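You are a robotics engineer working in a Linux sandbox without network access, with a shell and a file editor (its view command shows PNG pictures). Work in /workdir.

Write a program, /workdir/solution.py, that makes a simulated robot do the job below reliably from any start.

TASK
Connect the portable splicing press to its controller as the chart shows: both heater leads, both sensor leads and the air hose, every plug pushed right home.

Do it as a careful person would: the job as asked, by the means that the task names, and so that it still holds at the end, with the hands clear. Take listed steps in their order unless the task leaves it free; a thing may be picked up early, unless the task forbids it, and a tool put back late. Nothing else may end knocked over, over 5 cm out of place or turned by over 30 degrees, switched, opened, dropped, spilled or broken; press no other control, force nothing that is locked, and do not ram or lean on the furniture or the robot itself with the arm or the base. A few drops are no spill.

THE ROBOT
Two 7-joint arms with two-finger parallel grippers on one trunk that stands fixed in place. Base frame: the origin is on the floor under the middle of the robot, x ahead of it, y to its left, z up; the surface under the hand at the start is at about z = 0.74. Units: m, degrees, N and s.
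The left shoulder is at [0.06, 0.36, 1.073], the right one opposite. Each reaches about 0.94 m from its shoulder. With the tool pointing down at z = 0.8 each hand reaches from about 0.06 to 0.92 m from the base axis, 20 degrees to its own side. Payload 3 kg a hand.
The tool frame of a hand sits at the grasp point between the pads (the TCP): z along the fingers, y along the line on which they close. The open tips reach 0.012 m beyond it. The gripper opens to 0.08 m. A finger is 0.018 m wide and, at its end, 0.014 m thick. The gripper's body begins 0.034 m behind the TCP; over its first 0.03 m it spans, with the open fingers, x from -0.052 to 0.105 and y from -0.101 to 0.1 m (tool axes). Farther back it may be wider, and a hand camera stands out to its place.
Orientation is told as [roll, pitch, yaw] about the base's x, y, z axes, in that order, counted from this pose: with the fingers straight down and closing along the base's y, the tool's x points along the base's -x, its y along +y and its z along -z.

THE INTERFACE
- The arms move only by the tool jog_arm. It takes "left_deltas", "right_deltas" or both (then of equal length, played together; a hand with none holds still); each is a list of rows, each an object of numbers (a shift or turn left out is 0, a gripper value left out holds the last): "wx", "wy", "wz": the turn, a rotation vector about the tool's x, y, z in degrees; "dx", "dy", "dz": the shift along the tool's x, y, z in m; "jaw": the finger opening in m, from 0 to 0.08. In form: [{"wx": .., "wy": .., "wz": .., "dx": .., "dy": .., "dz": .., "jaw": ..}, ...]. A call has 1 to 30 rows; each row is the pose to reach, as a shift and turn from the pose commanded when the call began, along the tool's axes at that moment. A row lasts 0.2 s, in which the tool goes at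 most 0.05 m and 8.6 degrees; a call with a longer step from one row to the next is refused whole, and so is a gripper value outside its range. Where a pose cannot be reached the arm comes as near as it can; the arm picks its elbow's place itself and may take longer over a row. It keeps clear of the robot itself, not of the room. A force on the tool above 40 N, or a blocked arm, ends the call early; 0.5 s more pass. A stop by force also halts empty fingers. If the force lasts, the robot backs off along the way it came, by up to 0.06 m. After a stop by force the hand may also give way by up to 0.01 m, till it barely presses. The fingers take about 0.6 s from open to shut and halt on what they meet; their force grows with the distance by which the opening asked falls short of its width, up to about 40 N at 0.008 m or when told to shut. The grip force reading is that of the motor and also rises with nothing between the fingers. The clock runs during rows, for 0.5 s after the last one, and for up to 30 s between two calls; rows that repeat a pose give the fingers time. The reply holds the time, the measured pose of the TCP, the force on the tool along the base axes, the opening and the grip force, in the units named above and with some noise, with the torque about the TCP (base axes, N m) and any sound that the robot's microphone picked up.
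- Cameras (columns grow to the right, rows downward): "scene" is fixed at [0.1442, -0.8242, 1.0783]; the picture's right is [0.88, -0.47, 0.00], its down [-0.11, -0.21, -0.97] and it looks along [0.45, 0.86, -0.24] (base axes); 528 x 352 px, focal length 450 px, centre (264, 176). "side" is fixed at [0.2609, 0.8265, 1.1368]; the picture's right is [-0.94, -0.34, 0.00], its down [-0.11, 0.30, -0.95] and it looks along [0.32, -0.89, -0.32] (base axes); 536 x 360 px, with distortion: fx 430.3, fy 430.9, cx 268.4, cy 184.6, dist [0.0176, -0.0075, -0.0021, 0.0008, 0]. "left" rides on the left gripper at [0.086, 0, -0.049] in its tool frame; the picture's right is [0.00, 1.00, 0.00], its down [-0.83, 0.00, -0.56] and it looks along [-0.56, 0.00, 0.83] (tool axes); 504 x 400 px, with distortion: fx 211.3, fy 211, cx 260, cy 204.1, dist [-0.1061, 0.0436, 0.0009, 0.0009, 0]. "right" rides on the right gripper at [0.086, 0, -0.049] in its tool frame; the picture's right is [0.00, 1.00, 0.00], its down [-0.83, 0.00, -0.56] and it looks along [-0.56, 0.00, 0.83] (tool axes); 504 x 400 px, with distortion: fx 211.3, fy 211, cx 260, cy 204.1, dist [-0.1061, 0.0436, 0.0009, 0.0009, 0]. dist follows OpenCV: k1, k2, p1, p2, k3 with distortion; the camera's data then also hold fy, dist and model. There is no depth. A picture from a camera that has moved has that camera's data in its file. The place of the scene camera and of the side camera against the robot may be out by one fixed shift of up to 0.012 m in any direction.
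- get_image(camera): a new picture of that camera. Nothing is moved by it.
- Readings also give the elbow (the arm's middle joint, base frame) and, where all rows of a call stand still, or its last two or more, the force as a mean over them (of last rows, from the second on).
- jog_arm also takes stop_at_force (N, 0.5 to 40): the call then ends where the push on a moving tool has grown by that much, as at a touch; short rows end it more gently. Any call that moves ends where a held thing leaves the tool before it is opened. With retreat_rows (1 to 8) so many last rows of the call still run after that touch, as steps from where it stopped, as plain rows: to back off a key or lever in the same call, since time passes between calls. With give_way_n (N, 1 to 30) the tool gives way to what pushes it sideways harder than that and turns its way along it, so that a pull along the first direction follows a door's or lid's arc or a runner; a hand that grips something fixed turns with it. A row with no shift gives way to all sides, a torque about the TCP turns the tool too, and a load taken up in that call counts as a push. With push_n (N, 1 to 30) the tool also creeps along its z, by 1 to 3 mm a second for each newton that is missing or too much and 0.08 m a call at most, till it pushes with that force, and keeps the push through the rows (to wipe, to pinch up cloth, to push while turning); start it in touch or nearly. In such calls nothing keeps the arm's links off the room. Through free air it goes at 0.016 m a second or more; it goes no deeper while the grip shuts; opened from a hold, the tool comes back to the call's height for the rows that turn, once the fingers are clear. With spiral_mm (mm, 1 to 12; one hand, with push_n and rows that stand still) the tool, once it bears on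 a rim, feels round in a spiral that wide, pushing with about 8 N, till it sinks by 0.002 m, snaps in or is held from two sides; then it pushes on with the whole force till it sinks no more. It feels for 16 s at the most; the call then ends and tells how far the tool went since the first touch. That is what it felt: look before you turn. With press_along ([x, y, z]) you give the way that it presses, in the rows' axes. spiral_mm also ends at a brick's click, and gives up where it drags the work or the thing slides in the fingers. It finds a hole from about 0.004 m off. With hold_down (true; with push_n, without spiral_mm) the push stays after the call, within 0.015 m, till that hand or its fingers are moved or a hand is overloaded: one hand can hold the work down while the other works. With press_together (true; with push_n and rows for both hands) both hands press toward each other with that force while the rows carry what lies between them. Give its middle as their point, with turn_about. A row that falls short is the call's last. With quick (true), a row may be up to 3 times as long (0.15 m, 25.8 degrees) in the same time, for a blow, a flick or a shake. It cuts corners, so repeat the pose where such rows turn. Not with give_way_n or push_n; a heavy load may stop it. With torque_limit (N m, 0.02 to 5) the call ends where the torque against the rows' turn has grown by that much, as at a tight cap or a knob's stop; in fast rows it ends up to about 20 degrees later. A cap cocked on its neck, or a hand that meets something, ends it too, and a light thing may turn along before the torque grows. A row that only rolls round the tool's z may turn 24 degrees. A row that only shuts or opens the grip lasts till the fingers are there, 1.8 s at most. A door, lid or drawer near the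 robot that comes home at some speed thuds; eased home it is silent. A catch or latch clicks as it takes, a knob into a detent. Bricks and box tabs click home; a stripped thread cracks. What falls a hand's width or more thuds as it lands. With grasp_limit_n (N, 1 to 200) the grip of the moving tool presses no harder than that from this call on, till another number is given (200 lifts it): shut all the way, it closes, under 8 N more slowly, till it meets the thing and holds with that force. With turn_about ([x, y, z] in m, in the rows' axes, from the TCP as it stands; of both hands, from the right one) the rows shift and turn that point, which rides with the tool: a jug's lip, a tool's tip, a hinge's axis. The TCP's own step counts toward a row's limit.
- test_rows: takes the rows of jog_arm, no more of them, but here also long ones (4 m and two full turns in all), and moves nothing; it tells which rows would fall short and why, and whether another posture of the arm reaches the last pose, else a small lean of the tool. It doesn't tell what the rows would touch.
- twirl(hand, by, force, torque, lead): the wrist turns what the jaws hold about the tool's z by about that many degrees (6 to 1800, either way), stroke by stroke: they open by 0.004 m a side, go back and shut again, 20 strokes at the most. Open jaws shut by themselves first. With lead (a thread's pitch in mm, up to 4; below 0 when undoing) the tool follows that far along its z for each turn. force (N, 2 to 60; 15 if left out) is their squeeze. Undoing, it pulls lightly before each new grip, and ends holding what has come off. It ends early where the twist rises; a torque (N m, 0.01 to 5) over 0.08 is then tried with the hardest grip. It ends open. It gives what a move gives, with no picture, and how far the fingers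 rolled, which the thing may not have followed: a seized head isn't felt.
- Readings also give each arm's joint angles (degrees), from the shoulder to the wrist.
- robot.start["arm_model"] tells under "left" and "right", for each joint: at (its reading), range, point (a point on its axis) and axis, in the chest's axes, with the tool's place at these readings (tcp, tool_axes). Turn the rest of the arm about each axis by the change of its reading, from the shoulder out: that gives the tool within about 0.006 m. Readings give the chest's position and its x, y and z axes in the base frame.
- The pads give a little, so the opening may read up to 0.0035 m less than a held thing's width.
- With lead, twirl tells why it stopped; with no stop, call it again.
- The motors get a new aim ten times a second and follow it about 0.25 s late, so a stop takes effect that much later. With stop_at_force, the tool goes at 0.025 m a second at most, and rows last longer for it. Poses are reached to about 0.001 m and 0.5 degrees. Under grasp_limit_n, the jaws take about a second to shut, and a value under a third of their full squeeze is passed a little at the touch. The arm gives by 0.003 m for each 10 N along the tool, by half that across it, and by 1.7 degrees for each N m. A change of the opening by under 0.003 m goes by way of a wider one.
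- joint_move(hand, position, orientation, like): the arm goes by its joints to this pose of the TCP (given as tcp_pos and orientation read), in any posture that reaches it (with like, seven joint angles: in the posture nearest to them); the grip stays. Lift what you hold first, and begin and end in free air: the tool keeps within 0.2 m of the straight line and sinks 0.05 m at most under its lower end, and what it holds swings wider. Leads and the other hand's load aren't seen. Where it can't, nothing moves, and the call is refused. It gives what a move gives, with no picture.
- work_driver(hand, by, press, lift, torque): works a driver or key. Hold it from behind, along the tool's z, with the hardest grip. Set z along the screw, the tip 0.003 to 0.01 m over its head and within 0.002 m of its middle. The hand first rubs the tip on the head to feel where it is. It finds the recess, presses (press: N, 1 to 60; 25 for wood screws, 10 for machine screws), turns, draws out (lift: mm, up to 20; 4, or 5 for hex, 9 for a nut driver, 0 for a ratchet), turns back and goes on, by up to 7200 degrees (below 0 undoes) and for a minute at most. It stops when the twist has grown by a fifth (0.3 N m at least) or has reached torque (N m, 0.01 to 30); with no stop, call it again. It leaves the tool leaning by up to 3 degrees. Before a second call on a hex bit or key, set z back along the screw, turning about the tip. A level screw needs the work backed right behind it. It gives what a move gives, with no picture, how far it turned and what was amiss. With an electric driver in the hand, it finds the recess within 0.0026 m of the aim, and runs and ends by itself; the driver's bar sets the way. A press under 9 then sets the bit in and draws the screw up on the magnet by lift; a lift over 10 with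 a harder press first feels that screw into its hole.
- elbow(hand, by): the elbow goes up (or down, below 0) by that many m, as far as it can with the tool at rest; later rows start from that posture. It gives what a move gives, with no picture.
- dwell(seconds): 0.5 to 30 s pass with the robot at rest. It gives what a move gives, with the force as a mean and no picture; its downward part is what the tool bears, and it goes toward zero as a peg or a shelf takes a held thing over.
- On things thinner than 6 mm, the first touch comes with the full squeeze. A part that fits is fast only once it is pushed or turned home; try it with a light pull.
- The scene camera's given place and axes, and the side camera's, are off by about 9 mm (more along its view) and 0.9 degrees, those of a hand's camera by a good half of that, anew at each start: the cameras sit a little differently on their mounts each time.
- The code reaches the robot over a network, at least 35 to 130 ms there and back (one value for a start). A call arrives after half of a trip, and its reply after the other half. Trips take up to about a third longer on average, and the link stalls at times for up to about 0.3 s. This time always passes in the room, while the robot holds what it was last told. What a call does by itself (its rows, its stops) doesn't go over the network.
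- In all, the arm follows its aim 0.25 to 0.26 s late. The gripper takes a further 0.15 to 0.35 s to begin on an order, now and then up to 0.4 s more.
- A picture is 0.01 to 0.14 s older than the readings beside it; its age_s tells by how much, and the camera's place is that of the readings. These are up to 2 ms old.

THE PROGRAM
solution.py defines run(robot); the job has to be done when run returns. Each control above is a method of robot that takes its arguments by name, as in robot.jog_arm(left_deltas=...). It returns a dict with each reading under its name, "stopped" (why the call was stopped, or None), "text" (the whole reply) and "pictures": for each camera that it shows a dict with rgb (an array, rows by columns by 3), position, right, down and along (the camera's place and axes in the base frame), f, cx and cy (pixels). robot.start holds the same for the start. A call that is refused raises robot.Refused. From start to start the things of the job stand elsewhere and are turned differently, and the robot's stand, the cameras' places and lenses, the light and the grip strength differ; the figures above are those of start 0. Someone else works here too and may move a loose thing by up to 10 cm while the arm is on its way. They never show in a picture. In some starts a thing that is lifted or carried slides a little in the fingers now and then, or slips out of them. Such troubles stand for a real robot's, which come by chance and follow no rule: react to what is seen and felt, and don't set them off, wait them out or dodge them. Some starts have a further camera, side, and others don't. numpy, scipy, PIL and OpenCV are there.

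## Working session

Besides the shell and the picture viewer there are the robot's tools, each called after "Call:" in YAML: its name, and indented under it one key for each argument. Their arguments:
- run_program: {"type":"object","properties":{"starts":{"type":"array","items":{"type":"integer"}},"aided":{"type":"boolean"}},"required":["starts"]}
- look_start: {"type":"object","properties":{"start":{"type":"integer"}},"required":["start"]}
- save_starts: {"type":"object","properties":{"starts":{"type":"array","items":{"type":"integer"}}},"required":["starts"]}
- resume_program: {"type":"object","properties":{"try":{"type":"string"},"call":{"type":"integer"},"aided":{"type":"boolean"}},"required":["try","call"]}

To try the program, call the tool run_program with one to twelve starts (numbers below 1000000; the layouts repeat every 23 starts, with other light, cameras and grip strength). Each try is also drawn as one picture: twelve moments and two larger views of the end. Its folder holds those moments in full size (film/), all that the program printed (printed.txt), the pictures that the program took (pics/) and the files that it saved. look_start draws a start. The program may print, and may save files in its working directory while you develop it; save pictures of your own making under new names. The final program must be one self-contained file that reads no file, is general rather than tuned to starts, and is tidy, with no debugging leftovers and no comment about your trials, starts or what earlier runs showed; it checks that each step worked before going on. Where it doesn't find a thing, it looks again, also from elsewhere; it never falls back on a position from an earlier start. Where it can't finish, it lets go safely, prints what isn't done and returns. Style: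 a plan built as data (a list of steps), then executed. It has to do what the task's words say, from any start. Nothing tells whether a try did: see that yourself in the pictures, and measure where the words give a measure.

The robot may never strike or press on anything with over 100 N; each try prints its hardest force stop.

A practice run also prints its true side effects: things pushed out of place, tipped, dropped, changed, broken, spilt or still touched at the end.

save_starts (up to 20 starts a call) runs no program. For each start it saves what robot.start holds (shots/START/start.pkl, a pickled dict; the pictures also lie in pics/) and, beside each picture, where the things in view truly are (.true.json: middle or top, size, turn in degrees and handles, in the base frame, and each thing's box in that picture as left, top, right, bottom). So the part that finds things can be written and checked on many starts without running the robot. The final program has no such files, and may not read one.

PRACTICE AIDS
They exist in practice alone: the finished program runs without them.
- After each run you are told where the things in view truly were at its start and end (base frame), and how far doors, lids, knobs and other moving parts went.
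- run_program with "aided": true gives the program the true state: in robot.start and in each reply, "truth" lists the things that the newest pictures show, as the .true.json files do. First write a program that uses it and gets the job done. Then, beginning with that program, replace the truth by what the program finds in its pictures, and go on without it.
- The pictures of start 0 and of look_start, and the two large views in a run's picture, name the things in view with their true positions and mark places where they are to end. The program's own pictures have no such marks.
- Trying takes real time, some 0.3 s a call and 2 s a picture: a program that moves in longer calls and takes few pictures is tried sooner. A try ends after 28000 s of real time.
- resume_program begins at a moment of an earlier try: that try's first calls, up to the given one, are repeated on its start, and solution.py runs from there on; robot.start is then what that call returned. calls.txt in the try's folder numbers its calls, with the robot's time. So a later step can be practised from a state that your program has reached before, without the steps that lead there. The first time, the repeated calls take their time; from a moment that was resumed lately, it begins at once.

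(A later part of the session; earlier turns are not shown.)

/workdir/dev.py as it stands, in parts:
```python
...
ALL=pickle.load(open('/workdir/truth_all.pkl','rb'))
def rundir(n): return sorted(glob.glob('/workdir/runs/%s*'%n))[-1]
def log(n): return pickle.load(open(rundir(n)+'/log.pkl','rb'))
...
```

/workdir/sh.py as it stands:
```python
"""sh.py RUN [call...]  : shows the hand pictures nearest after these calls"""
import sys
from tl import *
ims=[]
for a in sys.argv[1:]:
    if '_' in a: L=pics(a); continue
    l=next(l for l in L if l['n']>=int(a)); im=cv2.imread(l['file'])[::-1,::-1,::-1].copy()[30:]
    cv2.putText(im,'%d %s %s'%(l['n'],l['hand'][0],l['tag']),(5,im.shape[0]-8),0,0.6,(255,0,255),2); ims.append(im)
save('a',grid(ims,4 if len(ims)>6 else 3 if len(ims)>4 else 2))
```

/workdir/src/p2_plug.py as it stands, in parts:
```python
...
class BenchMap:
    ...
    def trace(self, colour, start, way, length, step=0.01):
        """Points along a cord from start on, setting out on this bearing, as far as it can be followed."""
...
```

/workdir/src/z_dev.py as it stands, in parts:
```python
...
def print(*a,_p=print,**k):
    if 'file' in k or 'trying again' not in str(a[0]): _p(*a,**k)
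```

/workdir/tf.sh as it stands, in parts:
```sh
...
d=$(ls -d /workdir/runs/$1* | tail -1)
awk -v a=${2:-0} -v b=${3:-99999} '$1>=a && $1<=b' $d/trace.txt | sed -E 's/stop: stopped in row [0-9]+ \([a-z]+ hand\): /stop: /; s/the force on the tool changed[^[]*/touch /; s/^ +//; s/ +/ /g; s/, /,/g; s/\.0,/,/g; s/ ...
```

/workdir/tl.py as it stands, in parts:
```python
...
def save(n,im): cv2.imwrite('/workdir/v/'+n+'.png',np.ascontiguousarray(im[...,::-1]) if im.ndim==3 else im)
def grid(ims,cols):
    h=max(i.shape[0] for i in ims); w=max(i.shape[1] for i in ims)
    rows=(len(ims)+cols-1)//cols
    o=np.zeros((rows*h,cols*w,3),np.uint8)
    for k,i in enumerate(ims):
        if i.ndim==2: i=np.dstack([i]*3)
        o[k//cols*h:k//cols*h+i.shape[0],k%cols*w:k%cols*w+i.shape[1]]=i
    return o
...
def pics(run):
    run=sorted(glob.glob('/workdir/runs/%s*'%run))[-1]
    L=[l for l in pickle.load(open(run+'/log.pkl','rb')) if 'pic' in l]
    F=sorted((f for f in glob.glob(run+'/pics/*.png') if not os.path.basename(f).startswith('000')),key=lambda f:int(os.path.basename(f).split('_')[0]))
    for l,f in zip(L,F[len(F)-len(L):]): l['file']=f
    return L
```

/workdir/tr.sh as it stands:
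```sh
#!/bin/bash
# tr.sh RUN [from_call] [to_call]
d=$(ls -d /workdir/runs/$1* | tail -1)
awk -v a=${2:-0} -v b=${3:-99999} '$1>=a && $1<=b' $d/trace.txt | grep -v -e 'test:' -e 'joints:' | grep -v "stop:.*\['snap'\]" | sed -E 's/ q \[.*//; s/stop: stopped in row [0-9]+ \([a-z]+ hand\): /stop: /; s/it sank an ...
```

Call:
run_program:
  starts: [62,49,61,25,28,23,41,45,24,32,42,35]
  aided: true

```text
start 62: the program ran to its end; ended at 1433 s after 984 calls; force stops 2, the hardest at 40 N; side effects: none; picture: runs/015_start62/film.png
truly, at the start (base frame, m): red heater lead middle [0.617, 0.055, 0.747]; red heater plug middle [0.627, 0.351, 0.75], turned -2.0 degrees; red heater plug middle [0.569, -0.235, 0.75], turned 162.0 degrees; black heater lead middle [0.595, -0.074, 0.745]; black heater plug middle [0.547, 0.219, 0.75], turned -171.0 degrees; black heater plug middle [0.64, -0.367, 0.75], turned 6.0 degrees; blue air hose middle [0.73, -0.123, 0.744]; blue air plug middle [0.669, 0.164, 0.748], turned -168.0 degrees; blue air plug middle [0.791, -0.41, 0.748], turned -168.0 degrees; green sensor lead middle [0.481, 0.039, 0.743]; green sensor plug middle [0.48, 0.332, 0.747], turned 0.0 degrees; green sensor plug middle [0.482, -0.255, 0.747], turned -180.0 degrees; yellow sensor lead middle [0.589, -0.074, 0.743]; yellow sensor plug middle [0.584, 0.219, 0.747], turned 1.0 degrees; yellow sensor plug middle [0.593, -0.368, 0.747], turned -179.0 degrees; portable splicing press middle [0.818, 0.196, 0.824], turned -78.0 degrees
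truly, at the end (base frame, m): red heater lead middle [0.737, 0.102, 0.848]; red heater plug middle [0.722, 0.283, 0.84], turned 105.0 degrees; red heater plug middle [0.891, -0.01, 0.818], turned -37.0 degrees; black heater lead middle [0.76, 0.071, 0.823]; black heater plug middle [0.732, 0.234, 0.785], turned 29.0 degrees; black heater plug middle [0.846, -0.035, 0.818], turned 134.0 degrees; blue air hose middle [0.692, 0.015, 0.778]; blue air plug middle [0.746, 0.181, 0.879], turned -43.0 degrees; blue air plug middle [0.691, 0.036, 0.748], turned 57.0 degrees; green sensor lead middle [0.521, 0.087, 0.728]; green sensor plug middle [0.759, 0.127, 0.84], turned -70.0 degrees; green sensor plug middle [0.424, 0.077, 0.491], turned 166.0 degrees; yellow sensor lead middle [0.577, 0.074, 0.767]; yellow sensor plug middle [0.769, 0.079, 0.785], turned -44.0 degrees; yellow sensor plug middle [0.418, 0.053, 0.61], turned -38.0 degrees; press controller middle [0.81, -0.079, 0.806], turned -152.0 degrees
FAILED 11 the blue plug would not go into the controller
seated 7 pops 0 real 2902

start 49: the program ran to its end; ended at 638 s after 394 calls; force stops 0; side effects: none; picture: runs/015_start49/film.png
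truly, at the start (base frame, m): red heater lead middle [0.609, 0.083, 0.744]; red heater plug middle [0.653, 0.376, 0.75], turned -9.0 degrees; red heater plug middle [0.564, -0.21, 0.75], turned 171.0 degrees; black heater lead middle [0.539, 0.078, 0.744]; black heater plug middle [0.578, 0.372, 0.75], turned -8.0 degrees; black heater plug middle [0.502, -0.216, 0.75], turned 173.0 degrees; blue air hose middle [0.755, -0.105, 0.744]; blue air plug middle [0.69, 0.182, 0.748], turned -167.0 degrees; blue air plug middle [0.82, -0.391, 0.748], turned -167.0 degrees; green sensor lead middle [0.466, 0.024, 0.743]; green sensor plug middle [0.495, 0.316, 0.747], turned -6.0 degrees; green sensor plug middle [0.436, -0.268, 0.747], turned 174.0 degrees; yellow sensor lead middle [0.505, -0.113, 0.745]; yellow sensor plug middle [0.659, 0.112, 0.747], turned 124.0 degrees; yellow sensor plug middle [0.437, -0.393, 0.747], turned -12.0 degrees; portable splicing press middle [0.788, 0.172, 0.824], turned -92.0 degrees
truly, at the end (base frame, m): red heater lead middle [0.635, 0.126, 0.81]; red heater plug middle [0.717, 0.28, 0.84], turned -90.0 degrees; red heater plug middle [0.713, -0.044, 0.818], turned 144.0 degrees; black heater lead middle [0.643, 0.073, 0.817]; black heater plug middle [0.715, 0.23, 0.785], turned -82.0 degrees; black heater plug middle [0.718, -0.096, 0.818], turned 177.0 degrees; blue air hose middle [0.664, 0.03, 0.841]; blue air plug middle [0.715, 0.175, 0.88], turned -86.0 degrees; blue air plug middle [0.723, -0.148, 0.815], turned 116.0 degrees; green sensor lead middle [0.646, -0.031, 0.804]; green sensor plug middle [0.713, 0.12, 0.84], turned -90.0 degrees; green sensor plug middle [0.727, -0.2, 0.815], turned 166.0 degrees; yellow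 sensor lead middle [0.647, -0.066, 0.796]; yellow sensor plug middle [0.711, 0.07, 0.785], turned 88.0 degrees; yellow sensor plug middle [0.732, -0.251, 0.815], turned 178.0 degrees
seated 10 pops 0 real 920

start 61: the program ran to its end; ended at 972 s after 760 calls; force stops 0; side effects: none; picture: runs/015_start61/film.png
truly, at the start (base frame, m): red heater lead middle [0.583, 0.105, 0.744]; red heater plug middle [0.592, 0.402, 0.75], turned -2.0 degrees; red heater plug middle [0.574, -0.191, 0.75], turned 178.0 degrees; black heater lead middle [0.505, 0.117, 0.745]; black heater plug middle [0.515, 0.413, 0.75], turned 179.0 degrees; black heater plug middle [0.512, -0.18, 0.75], turned 3.0 degrees; blue air hose middle [0.676, -0.037, 0.744]; blue air plug middle [0.614, 0.25, 0.748], turned -168.0 degrees; blue air plug middle [0.736, -0.324, 0.75], turned 75.0 degrees; green sensor lead middle [0.532, -0.069, 0.743]; green sensor plug middle [0.519, 0.222, 0.747], turned -6.0 degrees; green sensor plug middle [0.548, -0.36, 0.747], turned -177.0 degrees; yellow sensor lead middle [0.54, 0.024, 0.744]; yellow sensor plug middle [0.539, 0.316, 0.747], turned -178.0 degrees; yellow sensor plug middle [0.53, -0.267, 0.747], turned -3.0 degrees; press controller middle [0.748, -0.136, 0.806], turned -94.0 degrees
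truly, at the end (base frame, m): red heater lead middle [0.638, 0.147, 0.806]; red heater plug middle [0.677, 0.322, 0.84], turned -85.0 degrees; red heater plug middle [0.734, -0.03, 0.818], turned 173.0 degrees; black heater lead middle [0.638, 0.099, 0.828]; black heater plug middle [0.679, 0.272, 0.785], turned 93.0 degrees; black heater plug middle [0.731, -0.082, 0.818], turned -49.0 degrees; blue air hose middle [0.664, 0.079, 0.814]; blue air plug middle [0.684, 0.218, 0.88], turned 92.0 degrees; blue air plug middle [0.658, -0.116, 0.793], turned 123.0 degrees; green sensor lead middle [0.545, 0.187, 0.776]; green sensor plug middle [0.686, 0.163, 0.84], turned 86.0 degrees; green sensor plug middle [0.509, -0.029, 0.747], turned -178.0 degrees; yellow sensor lead middle [0.58, -0.039, 0.75]; yellow sensor plug middle [0.688, 0.113, 0.785], turned 91.0 degrees; yellow sensor plug middle [0.52, -0.282, 0.747], turned -45.0 degrees; portable splicing press middle [0.757, 0.221, 0.824], turned -88.0 degrees
FAILED 11 the blue plug would not go into the controller
seated 7 pops 0 real 1348

start 25: the program ran to its end; ended at 766 s after 523 calls; force stops 0; side effects: none; picture: runs/015_start25/film.png
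truly, at the start (base frame, m): red heater lead middle [0.553, 0.171, 0.745]; red heater plug middle [0.568, 0.467, 0.75], turned 175.0 degrees; red heater plug middle [0.545, -0.125, 0.75], turned -3.0 degrees; black heater lead middle [0.442, 0.111, 0.745]; black heater plug middle [0.447, 0.408, 0.75], turned -1.0 degrees; black heater plug middle [0.419, -0.184, 0.75], turned 174.0 degrees; blue air hose middle [0.579, 0.097, 0.745]; blue air plug middle [0.577, 0.391, 0.748], turned -180.0 degrees; blue air plug middle [0.579, -0.197, 0.748], turned -8.0 degrees; green sensor lead middle [0.422, -0.018, 0.743]; green sensor plug middle [0.383, 0.273, 0.747], turned 8.0 degrees; green sensor plug middle [0.461, -0.308, 0.747], turned -177.0 degrees; yellow sensor lead middle [0.581, -0.061, 0.745]; yellow sensor plug middle [0.638, 0.142, 0.763], turned 65.0 degrees; yellow sensor plug middle [0.616, -0.348, 0.747], turned 6.0 degrees; portable splicing press middle [0.71, 0.277, 0.824], turned -89.0 degrees
truly, at the end (base frame, m): red heater lead middle [0.586, 0.213, 0.809]; red heater plug middle [0.632, 0.38, 0.84], turned -87.0 degrees; red heater plug middle [0.675, 0.044, 0.818], turned 139.0 degrees; black heater lead middle [0.582, 0.147, 0.805]; black heater plug middle [0.633, 0.33, 0.785], turned 92.0 degrees; black heater plug middle [0.674, -0.008, 0.818], turned 176.0 degrees; blue air hose middle [0.585, 0.126, 0.832]; blue air plug middle [0.637, 0.275, 0.88], turned -86.0 degrees; blue air plug middle [0.675, -0.06, 0.815], turned 93.0 degrees; green sensor lead middle [0.589, 0.064, 0.804]; green sensor plug middle [0.638, 0.22, 0.84], turned -82.0 degrees; green sensor plug middle [0.676, -0.113, 0.815], turned 141.0 degrees; yellow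 sensor lead middle [0.615, 0.022, 0.818]; yellow sensor plug middle [0.639, 0.171, 0.785], turned 90.0 degrees; yellow sensor plug middle [0.676, -0.165, 0.815], turned -78.0 degrees
seated 10 pops 0 real 1097

start 28: the program ran to its end; ended at 591 s after 382 calls; force stops 1, the hardest at 40 N; side effects: none; picture: runs/015_start28/film.png
truly, at the start (base frame, m): red heater lead middle [0.584, 0.138, 0.744]; red heater plug middle [0.584, 0.435, 0.75], turned 0.0 degrees; red heater plug middle [0.583, -0.158, 0.75], turned 180.0 degrees; black heater lead middle [0.504, 0.142, 0.744]; black heater plug middle [0.504, 0.439, 0.75], turned 0.0 degrees; black heater plug middle [0.503, -0.154, 0.75], turned 180.0 degrees; blue air hose middle [0.628, -0.025, 0.744]; blue air plug middle [0.611, 0.268, 0.748], turned -177.0 degrees; blue air plug middle [0.644, -0.318, 0.748], turned -177.0 degrees; green sensor lead middle [0.465, -0.016, 0.743]; green sensor plug middle [0.443, 0.276, 0.747], turned 4.0 degrees; green sensor plug middle [0.487, -0.309, 0.747], turned -176.0 degrees; yellow sensor lead middle [0.529, 0.06, 0.743]; yellow sensor plug middle [0.518, 0.353, 0.747], turned 2.0 degrees; yellow sensor plug middle [0.54, -0.234, 0.747], turned -178.0 degrees; press controller middle [0.764, -0.076, 0.806], turned -104.0 degrees
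truly, at the end (base frame, m): red heater lead middle [0.642, 0.181, 0.819]; red heater plug middle [0.67, 0.355, 0.84], turned 90.0 degrees; red heater plug middle [0.768, 0.03, 0.818], turned 176.0 degrees; black heater lead middle [0.659, 0.144, 0.845]; black heater plug middle [0.676, 0.305, 0.785], turned -82.0 degrees; black heater plug middle [0.755, -0.021, 0.818], turned -130.0 degrees; blue air hose middle [0.657, 0.112, 0.836]; blue air plug middle [0.687, 0.252, 0.88], turned 94.0 degrees; blue air plug middle [0.743, -0.071, 0.815], turned 118.0 degrees; green sensor lead middle [0.648, 0.037, 0.797]; green sensor plug middle [0.694, 0.197, 0.84], turned 80.0 degrees; green sensor plug middle [0.73, -0.122, 0.815], turned -136.0 degrees; yellow sensor lead middle [0.641, 0.011, 0.794]; yellow sensor plug middle [0.701, 0.148, 0.785], turned -83.0 degrees; yellow sensor plug middle [0.718, -0.172, 0.815], turned 122.0 degrees
seated 10 pops 0 real 1100

start 23: the program ran to its end; ended at 733 s after 516 calls; force stops 0; side effects: none; picture: runs/015_start23/film.png
truly, at the start (base frame, m): red heater lead middle [0.647, 0.095, 0.749]; red heater plug middle [0.655, 0.388, 0.75], turned 7.0 degrees; red heater plug middle [0.579, -0.192, 0.75], turned 163.0 degrees; black heater lead middle [0.499, 0.056, 0.745]; black heater plug middle [0.488, 0.353, 0.75], turned 2.0 degrees; black heater plug middle [0.508, -0.24, 0.75], turned -173.0 degrees; blue air hose middle [0.618, -0.013, 0.744]; blue air plug middle [0.602, 0.276, 0.748], turned -8.0 degrees; blue air plug middle [0.633, -0.302, 0.748], turned -6.0 degrees; green sensor lead middle [0.501, -0.137, 0.743]; green sensor plug middle [0.445, 0.151, 0.747], turned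 11.0 degrees; green sensor plug middle [0.557, -0.425, 0.747], turned -169.0 degrees; yellow sensor lead middle [0.588, -0.138, 0.743]; yellow sensor plug middle [0.536, 0.151, 0.747], turned 10.0 degrees; yellow sensor plug middle [0.638, -0.426, 0.747], turned -170.0 degrees; portable splicing press middle [0.74, 0.147, 0.824], turned -100.0 degrees
truly, at the end (base frame, m): red heater lead middle [0.613, 0.093, 0.824]; red heater plug middle [0.684, 0.263, 0.84], turned 79.0 degrees; red heater plug middle [0.714, -0.091, 0.818], turned -179.0 degrees; black heater lead middle [0.614, 0.054, 0.77]; black heater plug middle [0.675, 0.214, 0.785], turned -99.0 degrees; black heater plug middle [0.816, -0.041, 0.751], turned -75.0 degrees; blue air hose middle [0.507, 0.06, 0.783]; blue air plug middle [0.668, 0.159, 0.88], turned -68.0 degrees; blue air plug middle [0.527, -0.188, 0.748], turned -155.0 degrees; green sensor lead middle [0.51, -0.056, 0.767]; green sensor plug middle [0.659, 0.105, 0.84], turned -84.0 degrees; green sensor plug middle [0.537, -0.322, 0.747], turned -157.0 degrees; yellow sensor lead middle [0.528, -0.091, 0.757]; yellow sensor plug middle [0.65, 0.056, 0.785], turned 78.0 degrees; yellow sensor plug middle [0.614, -0.338, 0.747], turned -143.0 degrees; short flight module middle [0.48, -1.0, 0.76], turned -89.0 degrees
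FAILED 10 the black plug would not go into the controller
seated 6 pops 0 real 932

start 41: the program ran to its end; ended at 885 s after 584 calls; force stops 0; side effects: none; picture: runs/015_start41/film.png
truly, at the start (base frame, m): red heater lead middle [0.569, 0.049, 0.749]; red heater plug middle [0.629, 0.34, 0.75], turned -17.0 degrees; red heater plug middle [0.515, -0.244, 0.75], turned 170.0 degrees; black heater lead middle [0.496, 0.022, 0.744]; black heater plug middle [0.525, 0.317, 0.75], turned -6.0 degrees; black heater plug middle [0.467, -0.274, 0.75], turned 174.0 degrees; blue air hose middle [0.57, -0.108, 0.746]; blue air plug middle [0.57, 0.183, 0.748], turned 173.0 degrees; blue air plug middle [0.578, -0.399, 0.748], turned -6.0 degrees; green sensor lead middle [0.426, -0.155, 0.743]; green sensor plug middle [0.424, 0.138, 0.747], turned 0.0 degrees; green sensor plug middle [0.428, -0.449, 0.747], turned -180.0 degrees; yellow sensor lead middle [0.564, -0.127, 0.743]; yellow sensor plug middle [0.666, 0.14, 0.747], turned -29.0 degrees; yellow sensor plug middle [0.52, -0.413, 0.747], turned 169.0 degrees; portable splicing press middle [0.739, 0.127, 0.824], turned -92.0 degrees
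truly, at the end (base frame, m): red heater lead middle [0.599, 0.065, 0.821]; red heater plug middle [0.667, 0.235, 0.839], turned -143.0 degrees; red heater plug middle [0.69, -0.118, 0.818], turned -33.0 degrees; black heater lead middle [0.619, 0.013, 0.817]; black heater plug middle [0.666, 0.185, 0.785], turned -80.0 degrees; black heater plug middle [0.684, -0.169, 0.818], turned 141.0 degrees; blue air hose middle [0.624, -0.028, 0.84]; blue air plug middle [0.667, 0.13, 0.88], turned 83.0 degrees; blue air plug middle [0.679, -0.221, 0.815], turned 122.0 degrees; green sensor lead middle [0.609, -0.084, 0.804]; green sensor plug middle [0.665, 0.075, 0.84], turned 78.0 degrees; green sensor plug middle [0.673, -0.273, 0.815], turned 150.0 degrees; yellow sensor lead middle [0.619, -0.164, 0.799]; yellow sensor plug middle [0.663, 0.025, 0.785], turned -92.0 degrees; yellow sensor plug middle [0.668, -0.325, 0.815], turned 104.0 degrees
seated 10 pops 0 real 1286

start 45: the program ran to its end; ended at 392 s after 299 calls; force stops 0; side effects: none; picture: runs/015_start45/film.png
truly, at the start (base frame, m): red heater lead middle [0.684, 0.065, 0.745]; red heater plug middle [0.685, 0.361, 0.75], turned -180.0 degrees; red heater plug middle [0.692, -0.231, 0.75], turned 1.0 degrees; black heater lead middle [0.598, 0.01, 0.744]; black heater plug middle [0.598, 0.306, 0.75], turned 0.0 degrees; black heater plug middle [0.597, -0.287, 0.75], turned -180.0 degrees; blue air hose middle [0.762, -0.11, 0.744]; blue air plug middle [0.728, 0.182, 0.748], turned -174.0 degrees; blue air plug middle [0.795, -0.401, 0.748], turned -174.0 degrees; green sensor lead middle [0.561, -0.071, 0.743]; green sensor plug middle [0.54, 0.222, 0.747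], turned 4.0 degrees; green sensor plug middle [0.581, -0.363, 0.747], turned -176.0 degrees; yellow sensor lead middle [0.68, 0.016, 0.743]; yellow sensor plug middle [0.72, 0.307, 0.747], turned -6.0 degrees; yellow sensor plug middle [0.644, -0.275, 0.747], turned 172.0 degrees; portable splicing press middle [0.835, 0.151, 0.824], turned -91.0 degrees
truly, at the end (base frame, m): red heater lead middle [0.681, 0.065, 0.745]; red heater plug middle [0.682, 0.361, 0.75], turned 176.0 degrees; red heater plug middle [0.69, -0.231, 0.75], turned 0.0 degrees; black heater lead middle [0.617, 0.001, 0.753]; black heater plug middle [0.76, 0.207, 0.785], turned -90.0 degrees; black heater plug middle [0.595, -0.288, 0.75], turned -178.0 degrees; blue air hose middle [0.776, -0.097, 0.744]; blue air plug middle [0.758, 0.186, 0.75], turned 128.0 degrees; blue air plug middle [0.795, -0.389, 0.748], turned -174.0 degrees; green sensor lead middle [0.604, -0.077, 0.766]; green sensor plug middle [0.762, 0.097, 0.84], turned 86.0 degrees; green sensor plug middle [0.578, -0.353, 0.747], turned -176.0 degrees; yellow sensor lead middle [0.664, -0.123, 0.751]; yellow sensor plug middle [0.761, 0.047, 0.785], turned -92.0 degrees; yellow sensor plug middle [0.627, -0.403, 0.747], turned -176.0 degrees; portable splicing press middle [0.835, 0.151, 0.824], turned -91.0 degrees
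FAILED 7 the blue plug would not go into the press
seated 3 pops 0 real 568

start 24: the program ran to its end; ended at 612 s after 402 calls; force stops 1, the hardest at 40 N; side effects: none; picture: runs/015_start24/film.png
truly, at the start (base frame, m): red heater lead middle [0.527, 0.011, 0.744]; red heater plug middle [0.518, 0.307, 0.75], turned 2.0 degrees; red heater plug middle [0.536, -0.285, 0.75], turned -178.0 degrees; black heater lead middle [0.445, -0.042, 0.745]; black heater plug middle [0.454, 0.254, 0.75], turned 180.0 degrees; black heater plug middle [0.467, -0.337, 0.75], turned 9.0 degrees; blue air hose middle [0.562, -0.082, 0.744]; blue air plug middle [0.556, 0.212, 0.748], turned -179.0 degrees; blue air plug middle [0.569, -0.375, 0.748], turned -179.0 degrees; green sensor lead middle [0.378, -0.114, 0.743]; green sensor plug middle [0.373, 0.179, 0.747], turned 1.0 degrees; green sensor plug middle [0.383, -0.408, 0.747], turned -179.0 degrees; yellow sensor lead middle [0.458, -0.207, 0.743]; yellow sensor plug middle [0.49, 0.082, 0.747], turned -4.0 degrees; yellow sensor plug middle [0.429, -0.497, 0.747], turned 176.0 degrees; portable splicing press middle [0.707, 0.109, 0.824], turned -100.0 degrees
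truly, at the end (base frame, m): red heater lead middle [0.604, 0.059, 0.812]; red heater plug middle [0.651, 0.225, 0.84], turned -96.0 degrees; red heater plug middle [0.717, -0.105, 0.818], turned 173.0 degrees; black heater lead middle [0.629, 0.002, 0.831]; black heater plug middle [0.642, 0.177, 0.785], turned 84.0 degrees; black heater plug middle [0.713, -0.157, 0.818], turned -175.0 degrees; blue air hose middle [0.623, -0.024, 0.833]; blue air plug middle [0.636, 0.122, 0.88], turned -95.0 degrees; blue air plug middle [0.709, -0.208, 0.815], turned 73.0 degrees; green sensor lead middle [0.613, -0.086, 0.808]; green sensor plug middle [0.626, 0.068, 0.84], turned 57.0 degrees; green sensor plug middle [0.704, -0.26, 0.815], turned 161.0 degrees; yellow sensor lead middle [0.615, -0.142, 0.795]; yellow sensor plug middle [0.617, 0.019, 0.785], turned 65.0 degrees; yellow sensor plug middle [0.7, -0.312, 0.815], turned -176.0 degrees
seated 10 pops 0 real 865

start 32: the program ran to its end; ended at 705 s after 502 calls; force stops 0; side effects: none; picture: runs/015_start32/film.png
truly, at the start (base frame, m): red heater lead middle [0.671, 0.007, 0.744]; red heater plug middle [0.651, 0.303, 0.75], turned 4.0 degrees; red heater plug middle [0.691, -0.289, 0.75], turned -176.0 degrees; black heater lead middle [0.588, 0.019, 0.744]; black heater plug middle [0.56, 0.314, 0.75], turned 6.0 degrees; black heater plug middle [0.615, -0.276, 0.75], turned -175.0 degrees; blue air hose middle [0.742, -0.001, 0.744]; blue air plug middle [0.725, 0.292, 0.748], turned -177.0 degrees; blue air plug middle [0.759, -0.294, 0.748], turned -177.0 degrees; green sensor lead middle [0.558, -0.148, 0.743]; green sensor plug middle [0.541, 0.144, 0.747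], turned 9.0 degrees; green sensor plug middle [0.556, -0.442, 0.747], turned 179.0 degrees; yellow sensor lead middle [0.649, -0.077, 0.743]; yellow sensor plug middle [0.62, 0.215, 0.747], turned 6.0 degrees; yellow sensor plug middle [0.676, -0.369, 0.747], turned -175.0 degrees; portable splicing press middle [0.819, 0.102, 0.824], turned -91.0 degrees
truly, at the end (base frame, m): red heater lead middle [0.728, 0.032, 0.812]; red heater plug middle [0.745, 0.208, 0.84], turned -89.0 degrees; red heater plug middle [0.865, -0.124, 0.818], turned -175.0 degrees; black heater lead middle [0.757, -0.017, 0.824]; black heater plug middle [0.744, 0.158, 0.785], turned -88.0 degrees; black heater plug middle [0.858, -0.176, 0.818], turned 171.0 degrees; blue air hose middle [0.751, -0.043, 0.823]; blue air plug middle [0.746, 0.103, 0.88], turned 86.0 degrees; blue air plug middle [0.851, -0.227, 0.815], turned 86.0 degrees; green sensor lead middle [0.736, -0.108, 0.807]; green sensor plug middle [0.745, 0.048, 0.84], turned -89.0 degrees; green sensor plug middle [0.844, -0.279, 0.815], turned 133.0 degrees; yellow sensor lead middle [0.731, -0.067, 0.798]; yellow sensor plug middle [0.744, -0.002, 0.785], turned -92.0 degrees; yellow sensor plug middle [0.779, -0.135, 0.765], turned -147.0 degrees; press controller middle [0.873, -0.231, 0.806], turned -98.0 degrees
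FAILED 13 the yellow plug would not go into the controller
seated 9 pops 0 real 1066

start 42: the program ran to its end; ended at 561 s after 393 calls; force stops 0; side effects: none; picture: runs/015_start42/film.png
truly, at the start (base frame, m): red heater lead middle [0.623, 0.072, 0.744]; red heater plug middle [0.606, 0.368, 0.75], turned 3.0 degrees; red heater plug middle [0.639, -0.224, 0.75], turned -177.0 degrees; black heater lead middle [0.542, -0.008, 0.744]; black heater plug middle [0.545, 0.288, 0.75], turned -1.0 degrees; black heater plug middle [0.538, -0.305, 0.75], turned 1.0 degrees; blue air hose middle [0.666, -0.051, 0.744]; blue air plug middle [0.668, 0.243, 0.748], turned 179.0 degrees; blue air plug middle [0.664, -0.344, 0.748], turned 179.0 degrees; green sensor lead middle [0.5, 0.009, 0.743]; green sensor plug middle [0.51, 0.302, 0.747], turned -3.0 degrees; green sensor plug middle [0.488, -0.282, 0.747], turned -176.0 degrees; yellow sensor lead middle [0.506, -0.121, 0.743]; yellow sensor plug middle [0.48, 0.168, 0.747], turned -5.0 degrees; yellow sensor plug middle [0.536, -0.411, 0.747], turned -174.0 degrees; portable splicing press middle [0.795, 0.133, 0.824], turned -89.0 degrees
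truly, at the end (base frame, m): red heater lead middle [0.674, 0.071, 0.817]; red heater plug middle [0.718, 0.237, 0.84], turned -86.0 degrees; red heater plug middle [0.801, -0.079, 0.818], turned 166.0 degrees; black heater lead middle [0.697, 0.022, 0.837]; black heater plug middle [0.719, 0.187, 0.785], turned 54.0 degrees; black heater plug middle [0.791, -0.129, 0.818], turned -179.0 degrees; blue air hose middle [0.692, -0.005, 0.826]; blue air plug middle [0.722, 0.132, 0.88], turned -85.0 degrees; blue air plug middle [0.78, -0.18, 0.815], turned 92.0 degrees; green sensor lead middle [0.695, -0.069, 0.806]; green sensor plug middle [0.723, 0.077, 0.84], turned -83.0 degrees; green sensor plug middle [0.77, -0.231, 0.815], turned 154.0 degrees; yellow sensor lead middle [0.677, -0.116, 0.812]; yellow sensor plug middle [0.723, 0.027, 0.785], turned -90.0 degrees; yellow sensor plug middle [0.76, -0.282, 0.815], turned 179.0 degrees
seated 10 pops 0 real 886

start 35: the program ran to its end; ended at 748 s after 452 calls; force stops 1, the hardest at 40 N; side effects: none; picture: runs/015_start35/film.png
truly, at the start (base frame, m): red heater lead middle [0.612, 0.122, 0.744]; red heater plug middle [0.616, 0.418, 0.75], turned 179.0 degrees; red heater plug middle [0.607, -0.175, 0.75], turned 179.0 degrees; black heater lead middle [0.446, 0.059, 0.744]; black heater plug middle [0.451, 0.355, 0.75], turned -1.0 degrees; black heater plug middle [0.44, -0.237, 0.75], turned 179.0 degrees; blue air hose middle [0.512, -0.082, 0.745]; blue air plug middle [0.567, 0.207, 0.748], turned 175.0 degrees; blue air plug middle [0.448, -0.369, 0.748], turned -11.0 degrees; green sensor lead middle [0.536, 0.052, 0.744]; green sensor plug middle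 [0.505, 0.341, 0.747], turned 3.0 degrees; green sensor plug middle [0.544, -0.238, 0.747], turned -179.0 degrees; yellow sensor lead middle [0.53, -0.032, 0.743]; yellow sensor plug middle [0.478, 0.251, 0.747], turned -169.0 degrees; yellow sensor plug middle [0.583, -0.314, 0.747], turned -1.0 degrees; press controller middle [0.737, -0.163, 0.806], turned -85.0 degrees
truly, at the end (base frame, m): red heater lead middle [0.576, 0.09, 0.819]; red heater plug middle [0.602, 0.266, 0.84], turned -80.0 degrees; red heater plug middle [0.707, -0.061, 0.818], turned 176.0 degrees; black heater lead middle [0.589, 0.043, 0.828]; black heater plug middle [0.606, 0.216, 0.785], turned -79.0 degrees; black heater plug middle [0.711, -0.112, 0.819], turned 169.0 degrees; blue air hose middle [0.598, 0.003, 0.839]; blue air plug middle [0.614, 0.161, 0.88], turned -60.0 degrees; blue air plug middle [0.715, -0.164, 0.816], turned 138.0 degrees; green sensor lead middle [0.619, -0.039, 0.807]; green sensor plug middle [0.618, 0.107, 0.84], turned 88.0 degrees; green sensor plug middle [0.72, -0.216, 0.815], turned 170.0 degrees; yellow sensor lead middle [0.608, -0.085, 0.795]; yellow sensor plug middle [0.623, 0.057, 0.785], turned 94.0 degrees; yellow sensor plug middle [0.723, -0.268, 0.815], turned 174.0 degrees
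seated 10 pops 0 real 1208
```

```bash
cd /workdir; for s in 61 23; do echo == $s; ./tr.sh 015_start$s | grep -v 'up/lat' | awk '/STEP 9/{f=1} f' | head -48 | cut -c1-125; done
```

```text
== 61
443 STEP 9 connect controller red
454 grip red [0.567,-0.159] -83 firm r10.0 face 97 skew 0 lean -39 jaw 33 cost 1.1 [(90,0)]
462 picked firm=True w 18.7 [11.6,0.7,17.9]
472 insert True [0.5,3.3,-2.1] w 18.6
474 STEP 10 connect controller black
484 grip black [0.459,-0.213] -101 firm r10.0 face 79 skew 0 lean -39 jaw 33 cost 0.0 [(90,0)]
491 picked firm=True w 18.8 [12.5,0.4,19.0]
500 insert True [-0.2,0.7,-1.1] w 18.8
502 STEP 11 connect controller blue
522 TROUBLE choose_grip there is no room to grip the blue plug
548 TROUBLE close_look the blue plug is not where it was
569 TROUBLE choose_grip there is no room to grip the blue plug
595 TROUBLE close_look the blue plug is not where it was
616 TROUBLE choose_grip there is no room to grip the blue plug
643 TROUBLE close_look the blue plug is not where it was
677 TROUBLE close_look the blue plug is not where it was
702 TROUBLE close_look the blue plug is not where it was
729 TROUBLE close_look the blue plug is not where it was
758 TROUBLE close_look the blue plug is not where it was
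760 FAILED the blue plug would not go into the controller
760 END
== 23
210 STEP 9 connect controller red
211 TROUBLE travel the arm fell short of its goal
222 grip blue [0.628,-0.24] -75 r3.5 face -45 skew 30 lean 30 jaw 35 cost 6.5 [(90,0)]
227 stop: touch [] [0.591,-0.1153,0.7644] [-0.9,0.0,2.1]
227 TROUBLE pick the fingers did not get down round the blue plug
239 grip blue [0.628,-0.24] -73 r3.5 face -30 skew 43 lean 0 jaw 47 cost 6.1 [(90,0)]
245 stop: touch [] [0.5943,-0.1203,0.7557] [0.1,-0.5,1.7]
247 picked firm=False w 5.1 [-138.5,0.6,11.1]
254 laid [0.465,-0.055] face -90
264 grip red [0.494,-0.148] -79 firm r10.0 face 121 skew 20 lean -39 jaw 44 cost 8.0 [(90,0)]
268 stop: touch [] [0.4921,-0.1435,0.7609] [-0.4,-1.3,1.7]
270 picked firm=True w 19.4 [9.5,1.4,22.0]
275 stop: touch [] [0.7047,-0.0948,0.8438] [-0.4,0.6,0.0]
277 insert True [2.1,5.1,-8.2] w 18.8
279 STEP 10 connect controller black
301 grip black [0.836,-0.658] -0 r10.0 face 0 skew 0 lean 30 jaw 31 cost 2.3 []
307 TROUBLE pick the fingers missed the black plug
330 grip black [0.809,-0.659] -0 r10.0 face 0 skew 0 lean 30 jaw 31 cost 2.3 []
337 TROUBLE pick the fingers missed the black plug
350 grip black [0.481,-0.658] -0 r10.0 face 0 skew 0 lean 0 jaw 31 cost 2.0 []
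356 TROUBLE pick the fingers missed the black plug
369 grip black [0.488,-0.658] 0 r10.0 face 15 skew 15 lean 0 jaw 39 cost 2.1 []
373 TROUBLE pick the fingers missed the black plug
387 grip black [0.479,-0.658] 0 r10.0 face 15 skew 15 lean 0 jaw 39 cost 2.1 []
394 TROUBLE pick the fingers missed the black plug
407 grip black [0.481,-0.658] -0 r10.0 face -15 skew -15 lean 0 jaw 39 cost 2.1 []
412 TROUBLE pick the fingers missed the black plug
432 grip black [0.635,-0.658] -1 r10.0 face 0 skew 1 lean 0 jaw 32 cost 2.0 []
439 TROUBLE pick the fingers missed the black plug
452 grip black [0.482,-0.658] -0 firm r10.0 face 150 skew -30 lean -39 jaw 52 cost 2.4 []
459 TROUBLE pick the fingers missed the black plug
462 TROUBLE travel the arm fell short of its goal
486 grip black [0.817,-0.659] 0 firm r10.0 face -210 skew -30 lean -39 jaw 52 cost 2.4 []
493 TROUBLE pick the fingers missed the black plug
507 grip black [0.479,-0.658] -0 firm r10.0 face 210 skew 30 lean -39 jaw 52 cost 2.4 []
514 TROUBLE pick the fingers missed the black plug
516 FAILED the black plug would not go into the controller
516 END
```

```bash
cd /workdir && for s in 45:7 32:13 62:9; do echo == $s; ./tr.sh 015_start${s%:*} | grep -v 'up/lat' | awk "/STEP ${s#*:} /{f=1} f" | head -$([ ${s%:*} = 62 ] && echo 75 || echo 24) | cut -c1-118; done; python sh.py 015_start61 504 522 015_start23 214 281 015_start45 150 165 015_start32 330 400
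```

```text
== 45:7
153 STEP 7 connect press blue
165 TROUBLE choose_grip there is no room to grip the blue plug
179 TROUBLE choose_grip there is no room to grip the blue plug
198 TROUBLE choose_grip there is no room to grip the blue plug
212 TROUBLE choose_grip there is no room to grip the blue plug
226 TROUBLE choose_grip there is no room to grip the blue plug
240 TROUBLE choose_grip there is no room to grip the blue plug
254 TROUBLE choose_grip there is no room to grip the blue plug
259 TROUBLE travel the arm fell short of its goal
269 TROUBLE choose_grip there is no room to grip the blue plug
283 TROUBLE choose_grip there is no room to grip the blue plug
297 TROUBLE choose_grip there is no room to grip the blue plug
299 FAILED the blue plug would not go into the press
299 END
== 32:13
340 STEP 13 connect controller yellow
356 TROUBLE close_look the yellow plug is not where it was
373 TROUBLE close_look the yellow plug is not where it was
387 TROUBLE choose_grip there is no room to grip the yellow plug
404 TROUBLE choose_grip there is no room to grip the yellow plug
421 TROUBLE choose_grip there is no room to grip the yellow plug
435 TROUBLE choose_grip there is no room to grip the yellow plug
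452 TROUBLE choose_grip there is no room to grip the yellow plug
466 TROUBLE choose_grip there is no room to grip the yellow plug
483 TROUBLE choose_grip there is no room to grip the yellow plug
500 TROUBLE choose_grip there is no room to grip the yellow plug
502 FAILED the yellow plug would not go into the controller
502 END
== 62:9
584 STEP 9 connect controller red
588 MOVED controller [-2.3,3.2,0.0] -1.6
595 grip red [0.673,-0.222] -115 r3.5 face 30 skew -35 lean 30 jaw 46 cost 5.6 [(85,1)]
602 picked firm=False w 7.3 [55.1,0.5,-17.6]
608 laid [0.568,-0.087] face 42
617 grip red [0.616,-0.211] -92 PITCH 5 z1 firm r10.0 face 98 skew 10 lean -27 jaw 38 cost 0.2 [(95,2)]
624 picked firm=True w 18.8 [14.4,0.3,11.4]
644 insert False [-0.7,0.1,-35.6] w 18.8
651 laid [0.539,-0.111] face 72
652 stop: None ['thud'] [0.6042,-0.1056,0.9812] [0.1,0.1,-0.7]
661 grip red [0.706,-0.204] -90 r3.5 face -30 skew 60 lean 30 jaw 39 cost 4.6 [(90,0)]
667 picked firm=False w 4.8 [-69.8,0.2,54.1]
682 laid [0.568,-0.048] face -107
692 grip red [0.542,-0.164] -103 r3.5 face -75 skew 28 lean 0 jaw 18 cost 3.6 [(90,0)]
697 picked firm=False w 4.8 [-78.8,-0.4,9.6]
705 laid [0.573,-0.017] face -122
715 grip red [0.541,-0.112] -92 firm r10.0 face 88 skew 0 lean -27 jaw 33 cost 0.0 [(90,0)]
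722 picked firm=True w 18.5 [13.8,0.1,13.4]
732 insert True [-0.3,0.7,-1.5] w 18.5
734 STEP 10 connect controller black
736 TROUBLE travel the arm fell short of its goal
746 grip black [0.493,-0.181] -151 firm r10.0 face 29 skew 0 lean -39 jaw 33 cost 0.0 [(90,0)]
753 picked firm=True w 18.5 [12.2,-0.6,18.1]
763 insert True [-0.6,1.1,-0.0] w 18.6
765 STEP 11 connect controller blue
774 grip blue [0.754,-0.337] -73 r8.0 face 90 skew -17 lean 0 jaw 36 cost 2.2 [(90,0)]
781 picked firm=False w 14.5 [14.5,0.5,5.1]
787 laid [0.548,-0.2] face 43
789 MOVED controller [-28.8,13.5,0.0] -15.3
798 TROUBLE close_look the yellow plug is not where it was
809 grip blue [0.549,-0.2] -160 firm r8.0 face 20 skew 0 lean -39 jaw 29 cost 0.4 [(87,1)]
816 picked firm=True w 14.5 [13.5,0.3,20.0]
819 stop: the held thing left the tool; the commanded pose is now the measured one ['thud'] [0.7437,-0.0918,0.8661] [0
819 TROUBLE travel the hand met something on its way
819 insert False [-12.1,-27.5,-41.3] w 0.0
819 TROUBLE lay_down the blue plug slipped out of the fingers
831 grip blue [0.56,-0.098] 154 PITCH -5 z1 firm r8.0 face -26 skew 0 lean -34 jaw 29 cost 0.0 [(86,1)]
838 picked firm=True w 14.7 [12.4,0.2,17.4]
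841 stop: the held thing left the tool; the commanded pose is now the measured one [] [0.738,-0.0932,0.8636] [1.4,-1.1
841 TROUBLE travel the hand met something on its way
841 insert False [-16.5,-33.0,-41.2] w 0.0
841 TROUBLE lay_down the blue plug slipped out of the fingers
846 MOVED controller [-13.8,9.2,0.0] -9.2
853 grip blue [0.582,-0.057] 135 firm r8.0 face -45 skew 0 lean -39 jaw 29 cost 0.4 [(86,1)]
861 picked firm=True w 14.7 [12.7,0.5,19.6]
865 stop: the held thing left the tool; the commanded pose is now the measured one ['thud'] [0.7542,-0.0847,0.8693] [1
865 TROUBLE travel the hand met something on its way
865 insert False [-2.3,-5.4,-45.3] w 0.0
865 TROUBLE lay_down the blue plug slipped out of the fingers
870 MOVED controller [4.8,9.9,0.0] -6.2
877 grip blue [0.594,-0.031] 127 firm r8.0 face -53 skew 0 lean -39 jaw 29 cost 0.5 [(89,0)]
885 picked firm=True w 14.0 [13.4,-1.1,20.3]
889 stop: the held thing left the tool; the commanded pose is now the measured one ['thud'] [0.7509,-0.075,0.8667] [-0
889 TROUBLE travel the hand met something on its way
889 insert False [-8.9,-10.4,-41.7] w 0.0
889 TROUBLE lay_down the blue plug slipped out of the fingers
894 MOVED controller [0.0,2.7,0.0] -1.3
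901 grip blue [0.648,-0.015] 100 r8.0 face -75 skew 5 lean 0 jaw 29 cost 2.0 [(90,0)]
906 picked firm=False w 14.5 [14.2,-0.5,4.6]
912 laid [0.541,-0.024] face 41
914 MOVED controller [-0.5,3.9,0.0] -1.9
921 grip blue [0.643,0.019] 109 firm r8.0 face -51 skew 20 lean -39 jaw 40 cost 0.8 [(90,0)]
929 picked firm=True w 15.0 [12.6,0.7,19.7]
933 stop: touch [] [0.7253,-0.064,0.8606] [-12.5,3.0,-3.9]
933 TROUBLE travel the hand met something on its way
933 insert False [-24.8,-30.0,-36.6] w 14.5
937 stop: touch [] [0.5616,0.0054,0.7575] [0.6,-1.7,1.6]
939 laid [0.562,0.006] face 8
941 MOVED controller [0.4,6.7,0.0] -3.3
948 grip blue [0.647,0.016] 147 r8.0 face -30 skew 3 lean 0 jaw 28 cost 2.0 [(90,0)]
952 picked firm=False w 14.5 [14.2,-0.4,6.0]
958 laid [0.558,0.026] face 5
967 grip blue [0.647,0.028] 152 PITCH -8 z1 firm r8.0 face -28 skew 0 lean -27 jaw 29 cost 0.6 [(82,2)]
974 picked firm=True w 14.8 [13.4,-0.3,19.3]
978 stop: touch [] [0.7408,-0.0574,0.8584] [-10.2,2.6,-7.7]
```

View /workdir/v/a.png

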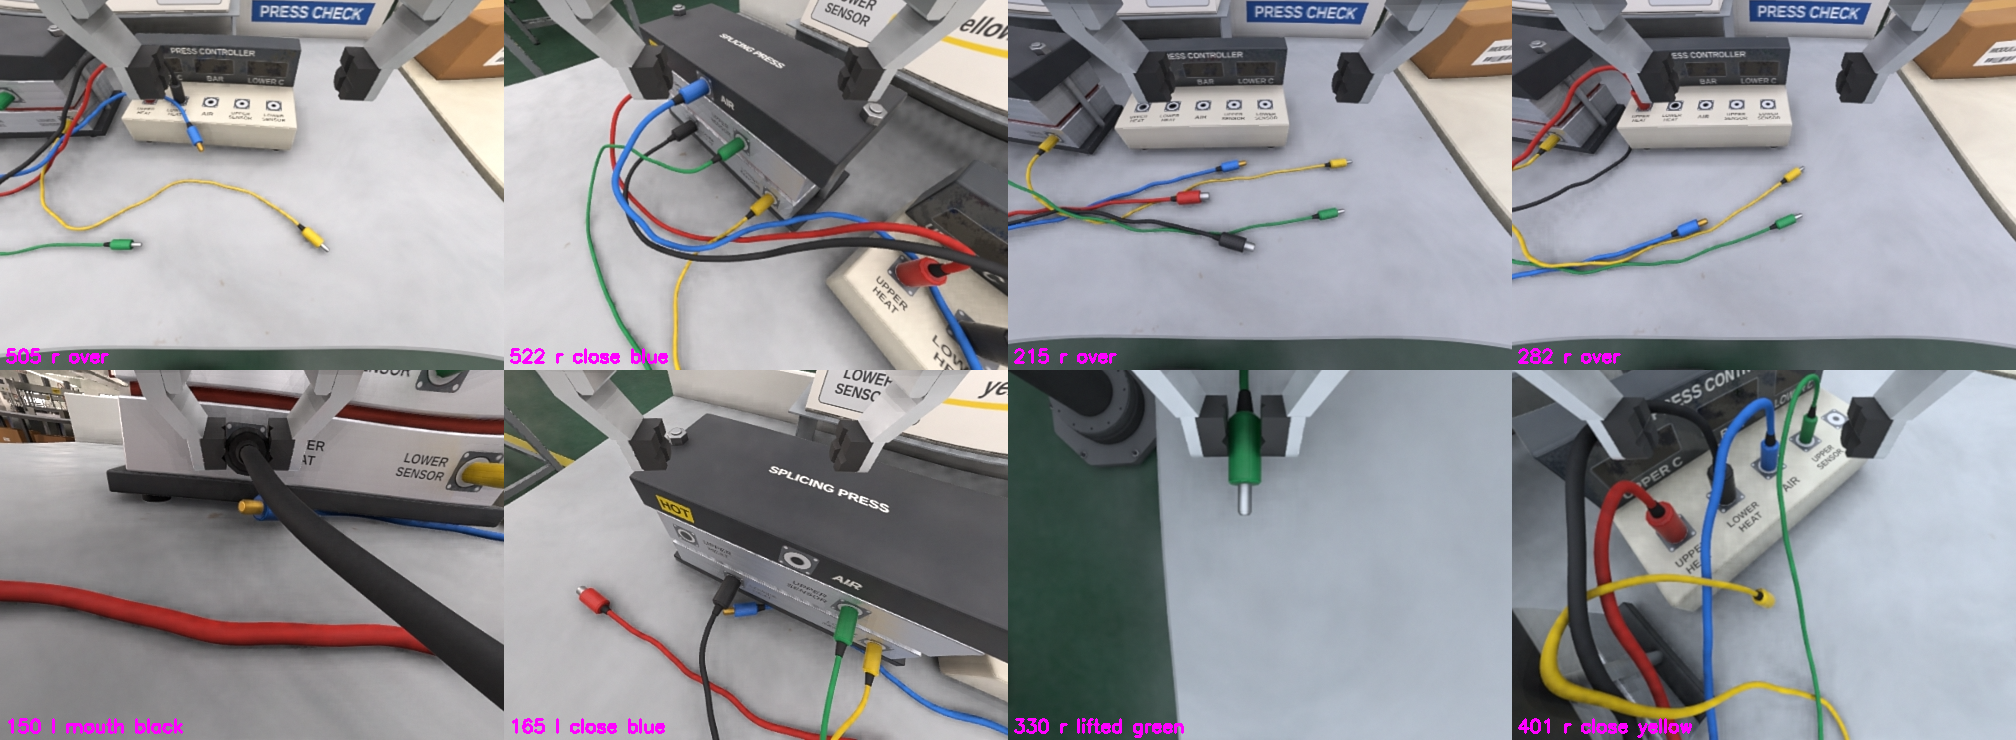

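```bash
cd /workdir && cat > ts.py <<'E'
"""ts.py RUN : one line per step"""
import sys,glob,re
for d in sorted(glob.glob('/workdir/runs/%s*'%sys.argv[1])):
    out=[]
    for l in open(d+'/trace.txt'):
        w=l.split(); k=w[2]
        if k=='STEP' and w[4]=='connect': out.append('|%s:%s%s'%(w[0],w[5][0].upper(),dict(black='k').get(w[6],w[6][0])))
        elif k=='caught': out.append('HOOK')
        elif k=='grip': out.append(('F' if ' firm ' in l else 'L' if re.search(r' r(7|8|10)\.0',l) else 'C')+dict(black='k').get(w[3],w[3][0])+'?'*('UNSEEN' in l))
        elif k=='insert' and w[3]=='False': out.append('x')
        elif k=='TROUBLE': out.append('!'+('short' if 'fell short' in l else 'room' if 'no room' in l else 'lost' if 'not where' in l else 'miss' if 'missed' in l else 'down' if 'get down' in l else 'met' if 'met some' in l else w[3]))
        elif k=='MOVED': out.append('MOVED')
        elif k=='FAILED': out.append('FAILED')
        elif k=='stop:' and 'pop' in l: out.append('POP')
        elif k=='stop:' and '40 N' in l: out.append('40N@'+w[0])
    s=' '.join(out); s=re.sub(r'\|(\d+):(.)(.) F\3(?= \||$)',r'\2\3',s); s=re.sub(r'( \S+)\1{2,}',r'\1*',s)
    print(d.split('_start')[1],s[:int(sys.argv[2]) if len(sys.argv)>2 else 420])
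E
python ts.py 015; python - <<'E'
from dev import *
ims=[]
for s in (49,25,28,41,24,32,42,35,61):
    run='015_start%d'%s; l=[l for l in tl.pics(run) if l['tag']=='over' and l['hand']=='right' and len(l['seated'])==5][0]
    im=cv2.imread(l['file'])[::-1,::-1,::-1].copy()[120:]; cv2.putText(im,str(s),(5,270),0,0.6,(255,0,255),2); ims.append(im)
tl.save('a',tl.grid(ims,3))
E
```

```text
23 Py Pg Pk |109:Pb Lb Fb |159:Pr Lr Fr |210:Cr !short Cb !down Cb Fr |279:Ck Lk !miss Lk !miss Lk !miss Lk !miss Lk !miss Lk !miss Lk !miss Fk !miss !short Fk !miss Fk !miss FAILED
24 |28:Py Fy Fy 40N@66 Pg Pk |135:Pb Fb !down Lb Fb Pr Cr Ck |283:Cb Lb Fb Cg Cy
25 |28:Py Cy !lost Cy Fy Pg Pk |210:Pb Lb Fb |261:Pr Lr Fr |314:Cr Lb !miss Cb Fr Ck Cb Cg |465:Cy Ly Fy
28 |28:Py Fy 40N@43 Pg |84:Pk Lb Fk Pb Pr Cr |213:Ck Fk x Fk |275:Cb Lb Fb Cg Cy
32 Py |56:Pg Fg Fg Pk |134:Pb Lb Fb Pr Cr |235:Ck Lb Fk Cb Cg |340:Cy !lost !lost !room* FAILED
35 |26:Py Lb Fy Pg Pk Pb |155:Pr Lr Fr Cr |233:Ck Lk 40N@249 Fk |279:Cb Fb x !short Cb? !miss Fb Cg Cy
41 |28:Py Cy !miss Ly Fy Fy Pg |137:Pk Lb Fk |185:Pb Fb Fb Pr |268:Cr Cr !down Cr !down Cr !down Cr !down Cr !down Cr !down Cr !down Cr !down Fr Ck |452:Cb Lb Fb |499:Cg Cg Fg Cy
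42 Py |56:Pg Cg Fg Pk |129:Pb Lb Fb Pr Cr Ck |262:Cb Cy Fb |312:Cg Cy? !miss Fg Cy
45 |30:Py Lb !miss Ly Fy Pg Pk |153:Pb !room* !short !room* FAILED
49 HOOK Lb HOOK Lb Py Pg Pk |182:Pb Cb Fb Pr Cr Ck Cb Cg Cy
61 HOOK Lb |73:Py Lb Fy* !miss Fy Pg |217:Pk !lost* Ck? Fk Pb |393:Pr Lr Fr Cr Ck |502:Cb !room !lost !room !lost !room !lost* FAILED
62 HOOK Lb 40N@57 MOVED HOOK Lb !tip_back HOOK Lb !tip_back HOOK Lb !tip_back |178:Py Lb !met Cy !miss Cy Fy Pg |287:Pk Lb 40N@302 Fk |335:Pb Lb Fb x Fb x Fb x Fb |532:Pr Lr Fr |584:Cr MOVED Cr Fr x Cr Cr Fr |734:Ck !short Fk |765:Cb Lb MOVED !lost Fb !met x !lay_down Fb !met x !lay_down MOVED Fb !met x !lay_down MOVED Fb !met x !lay_down MOVED Lb MOVED Fb !met x MOVED Lb Fb !met x FAILED
```

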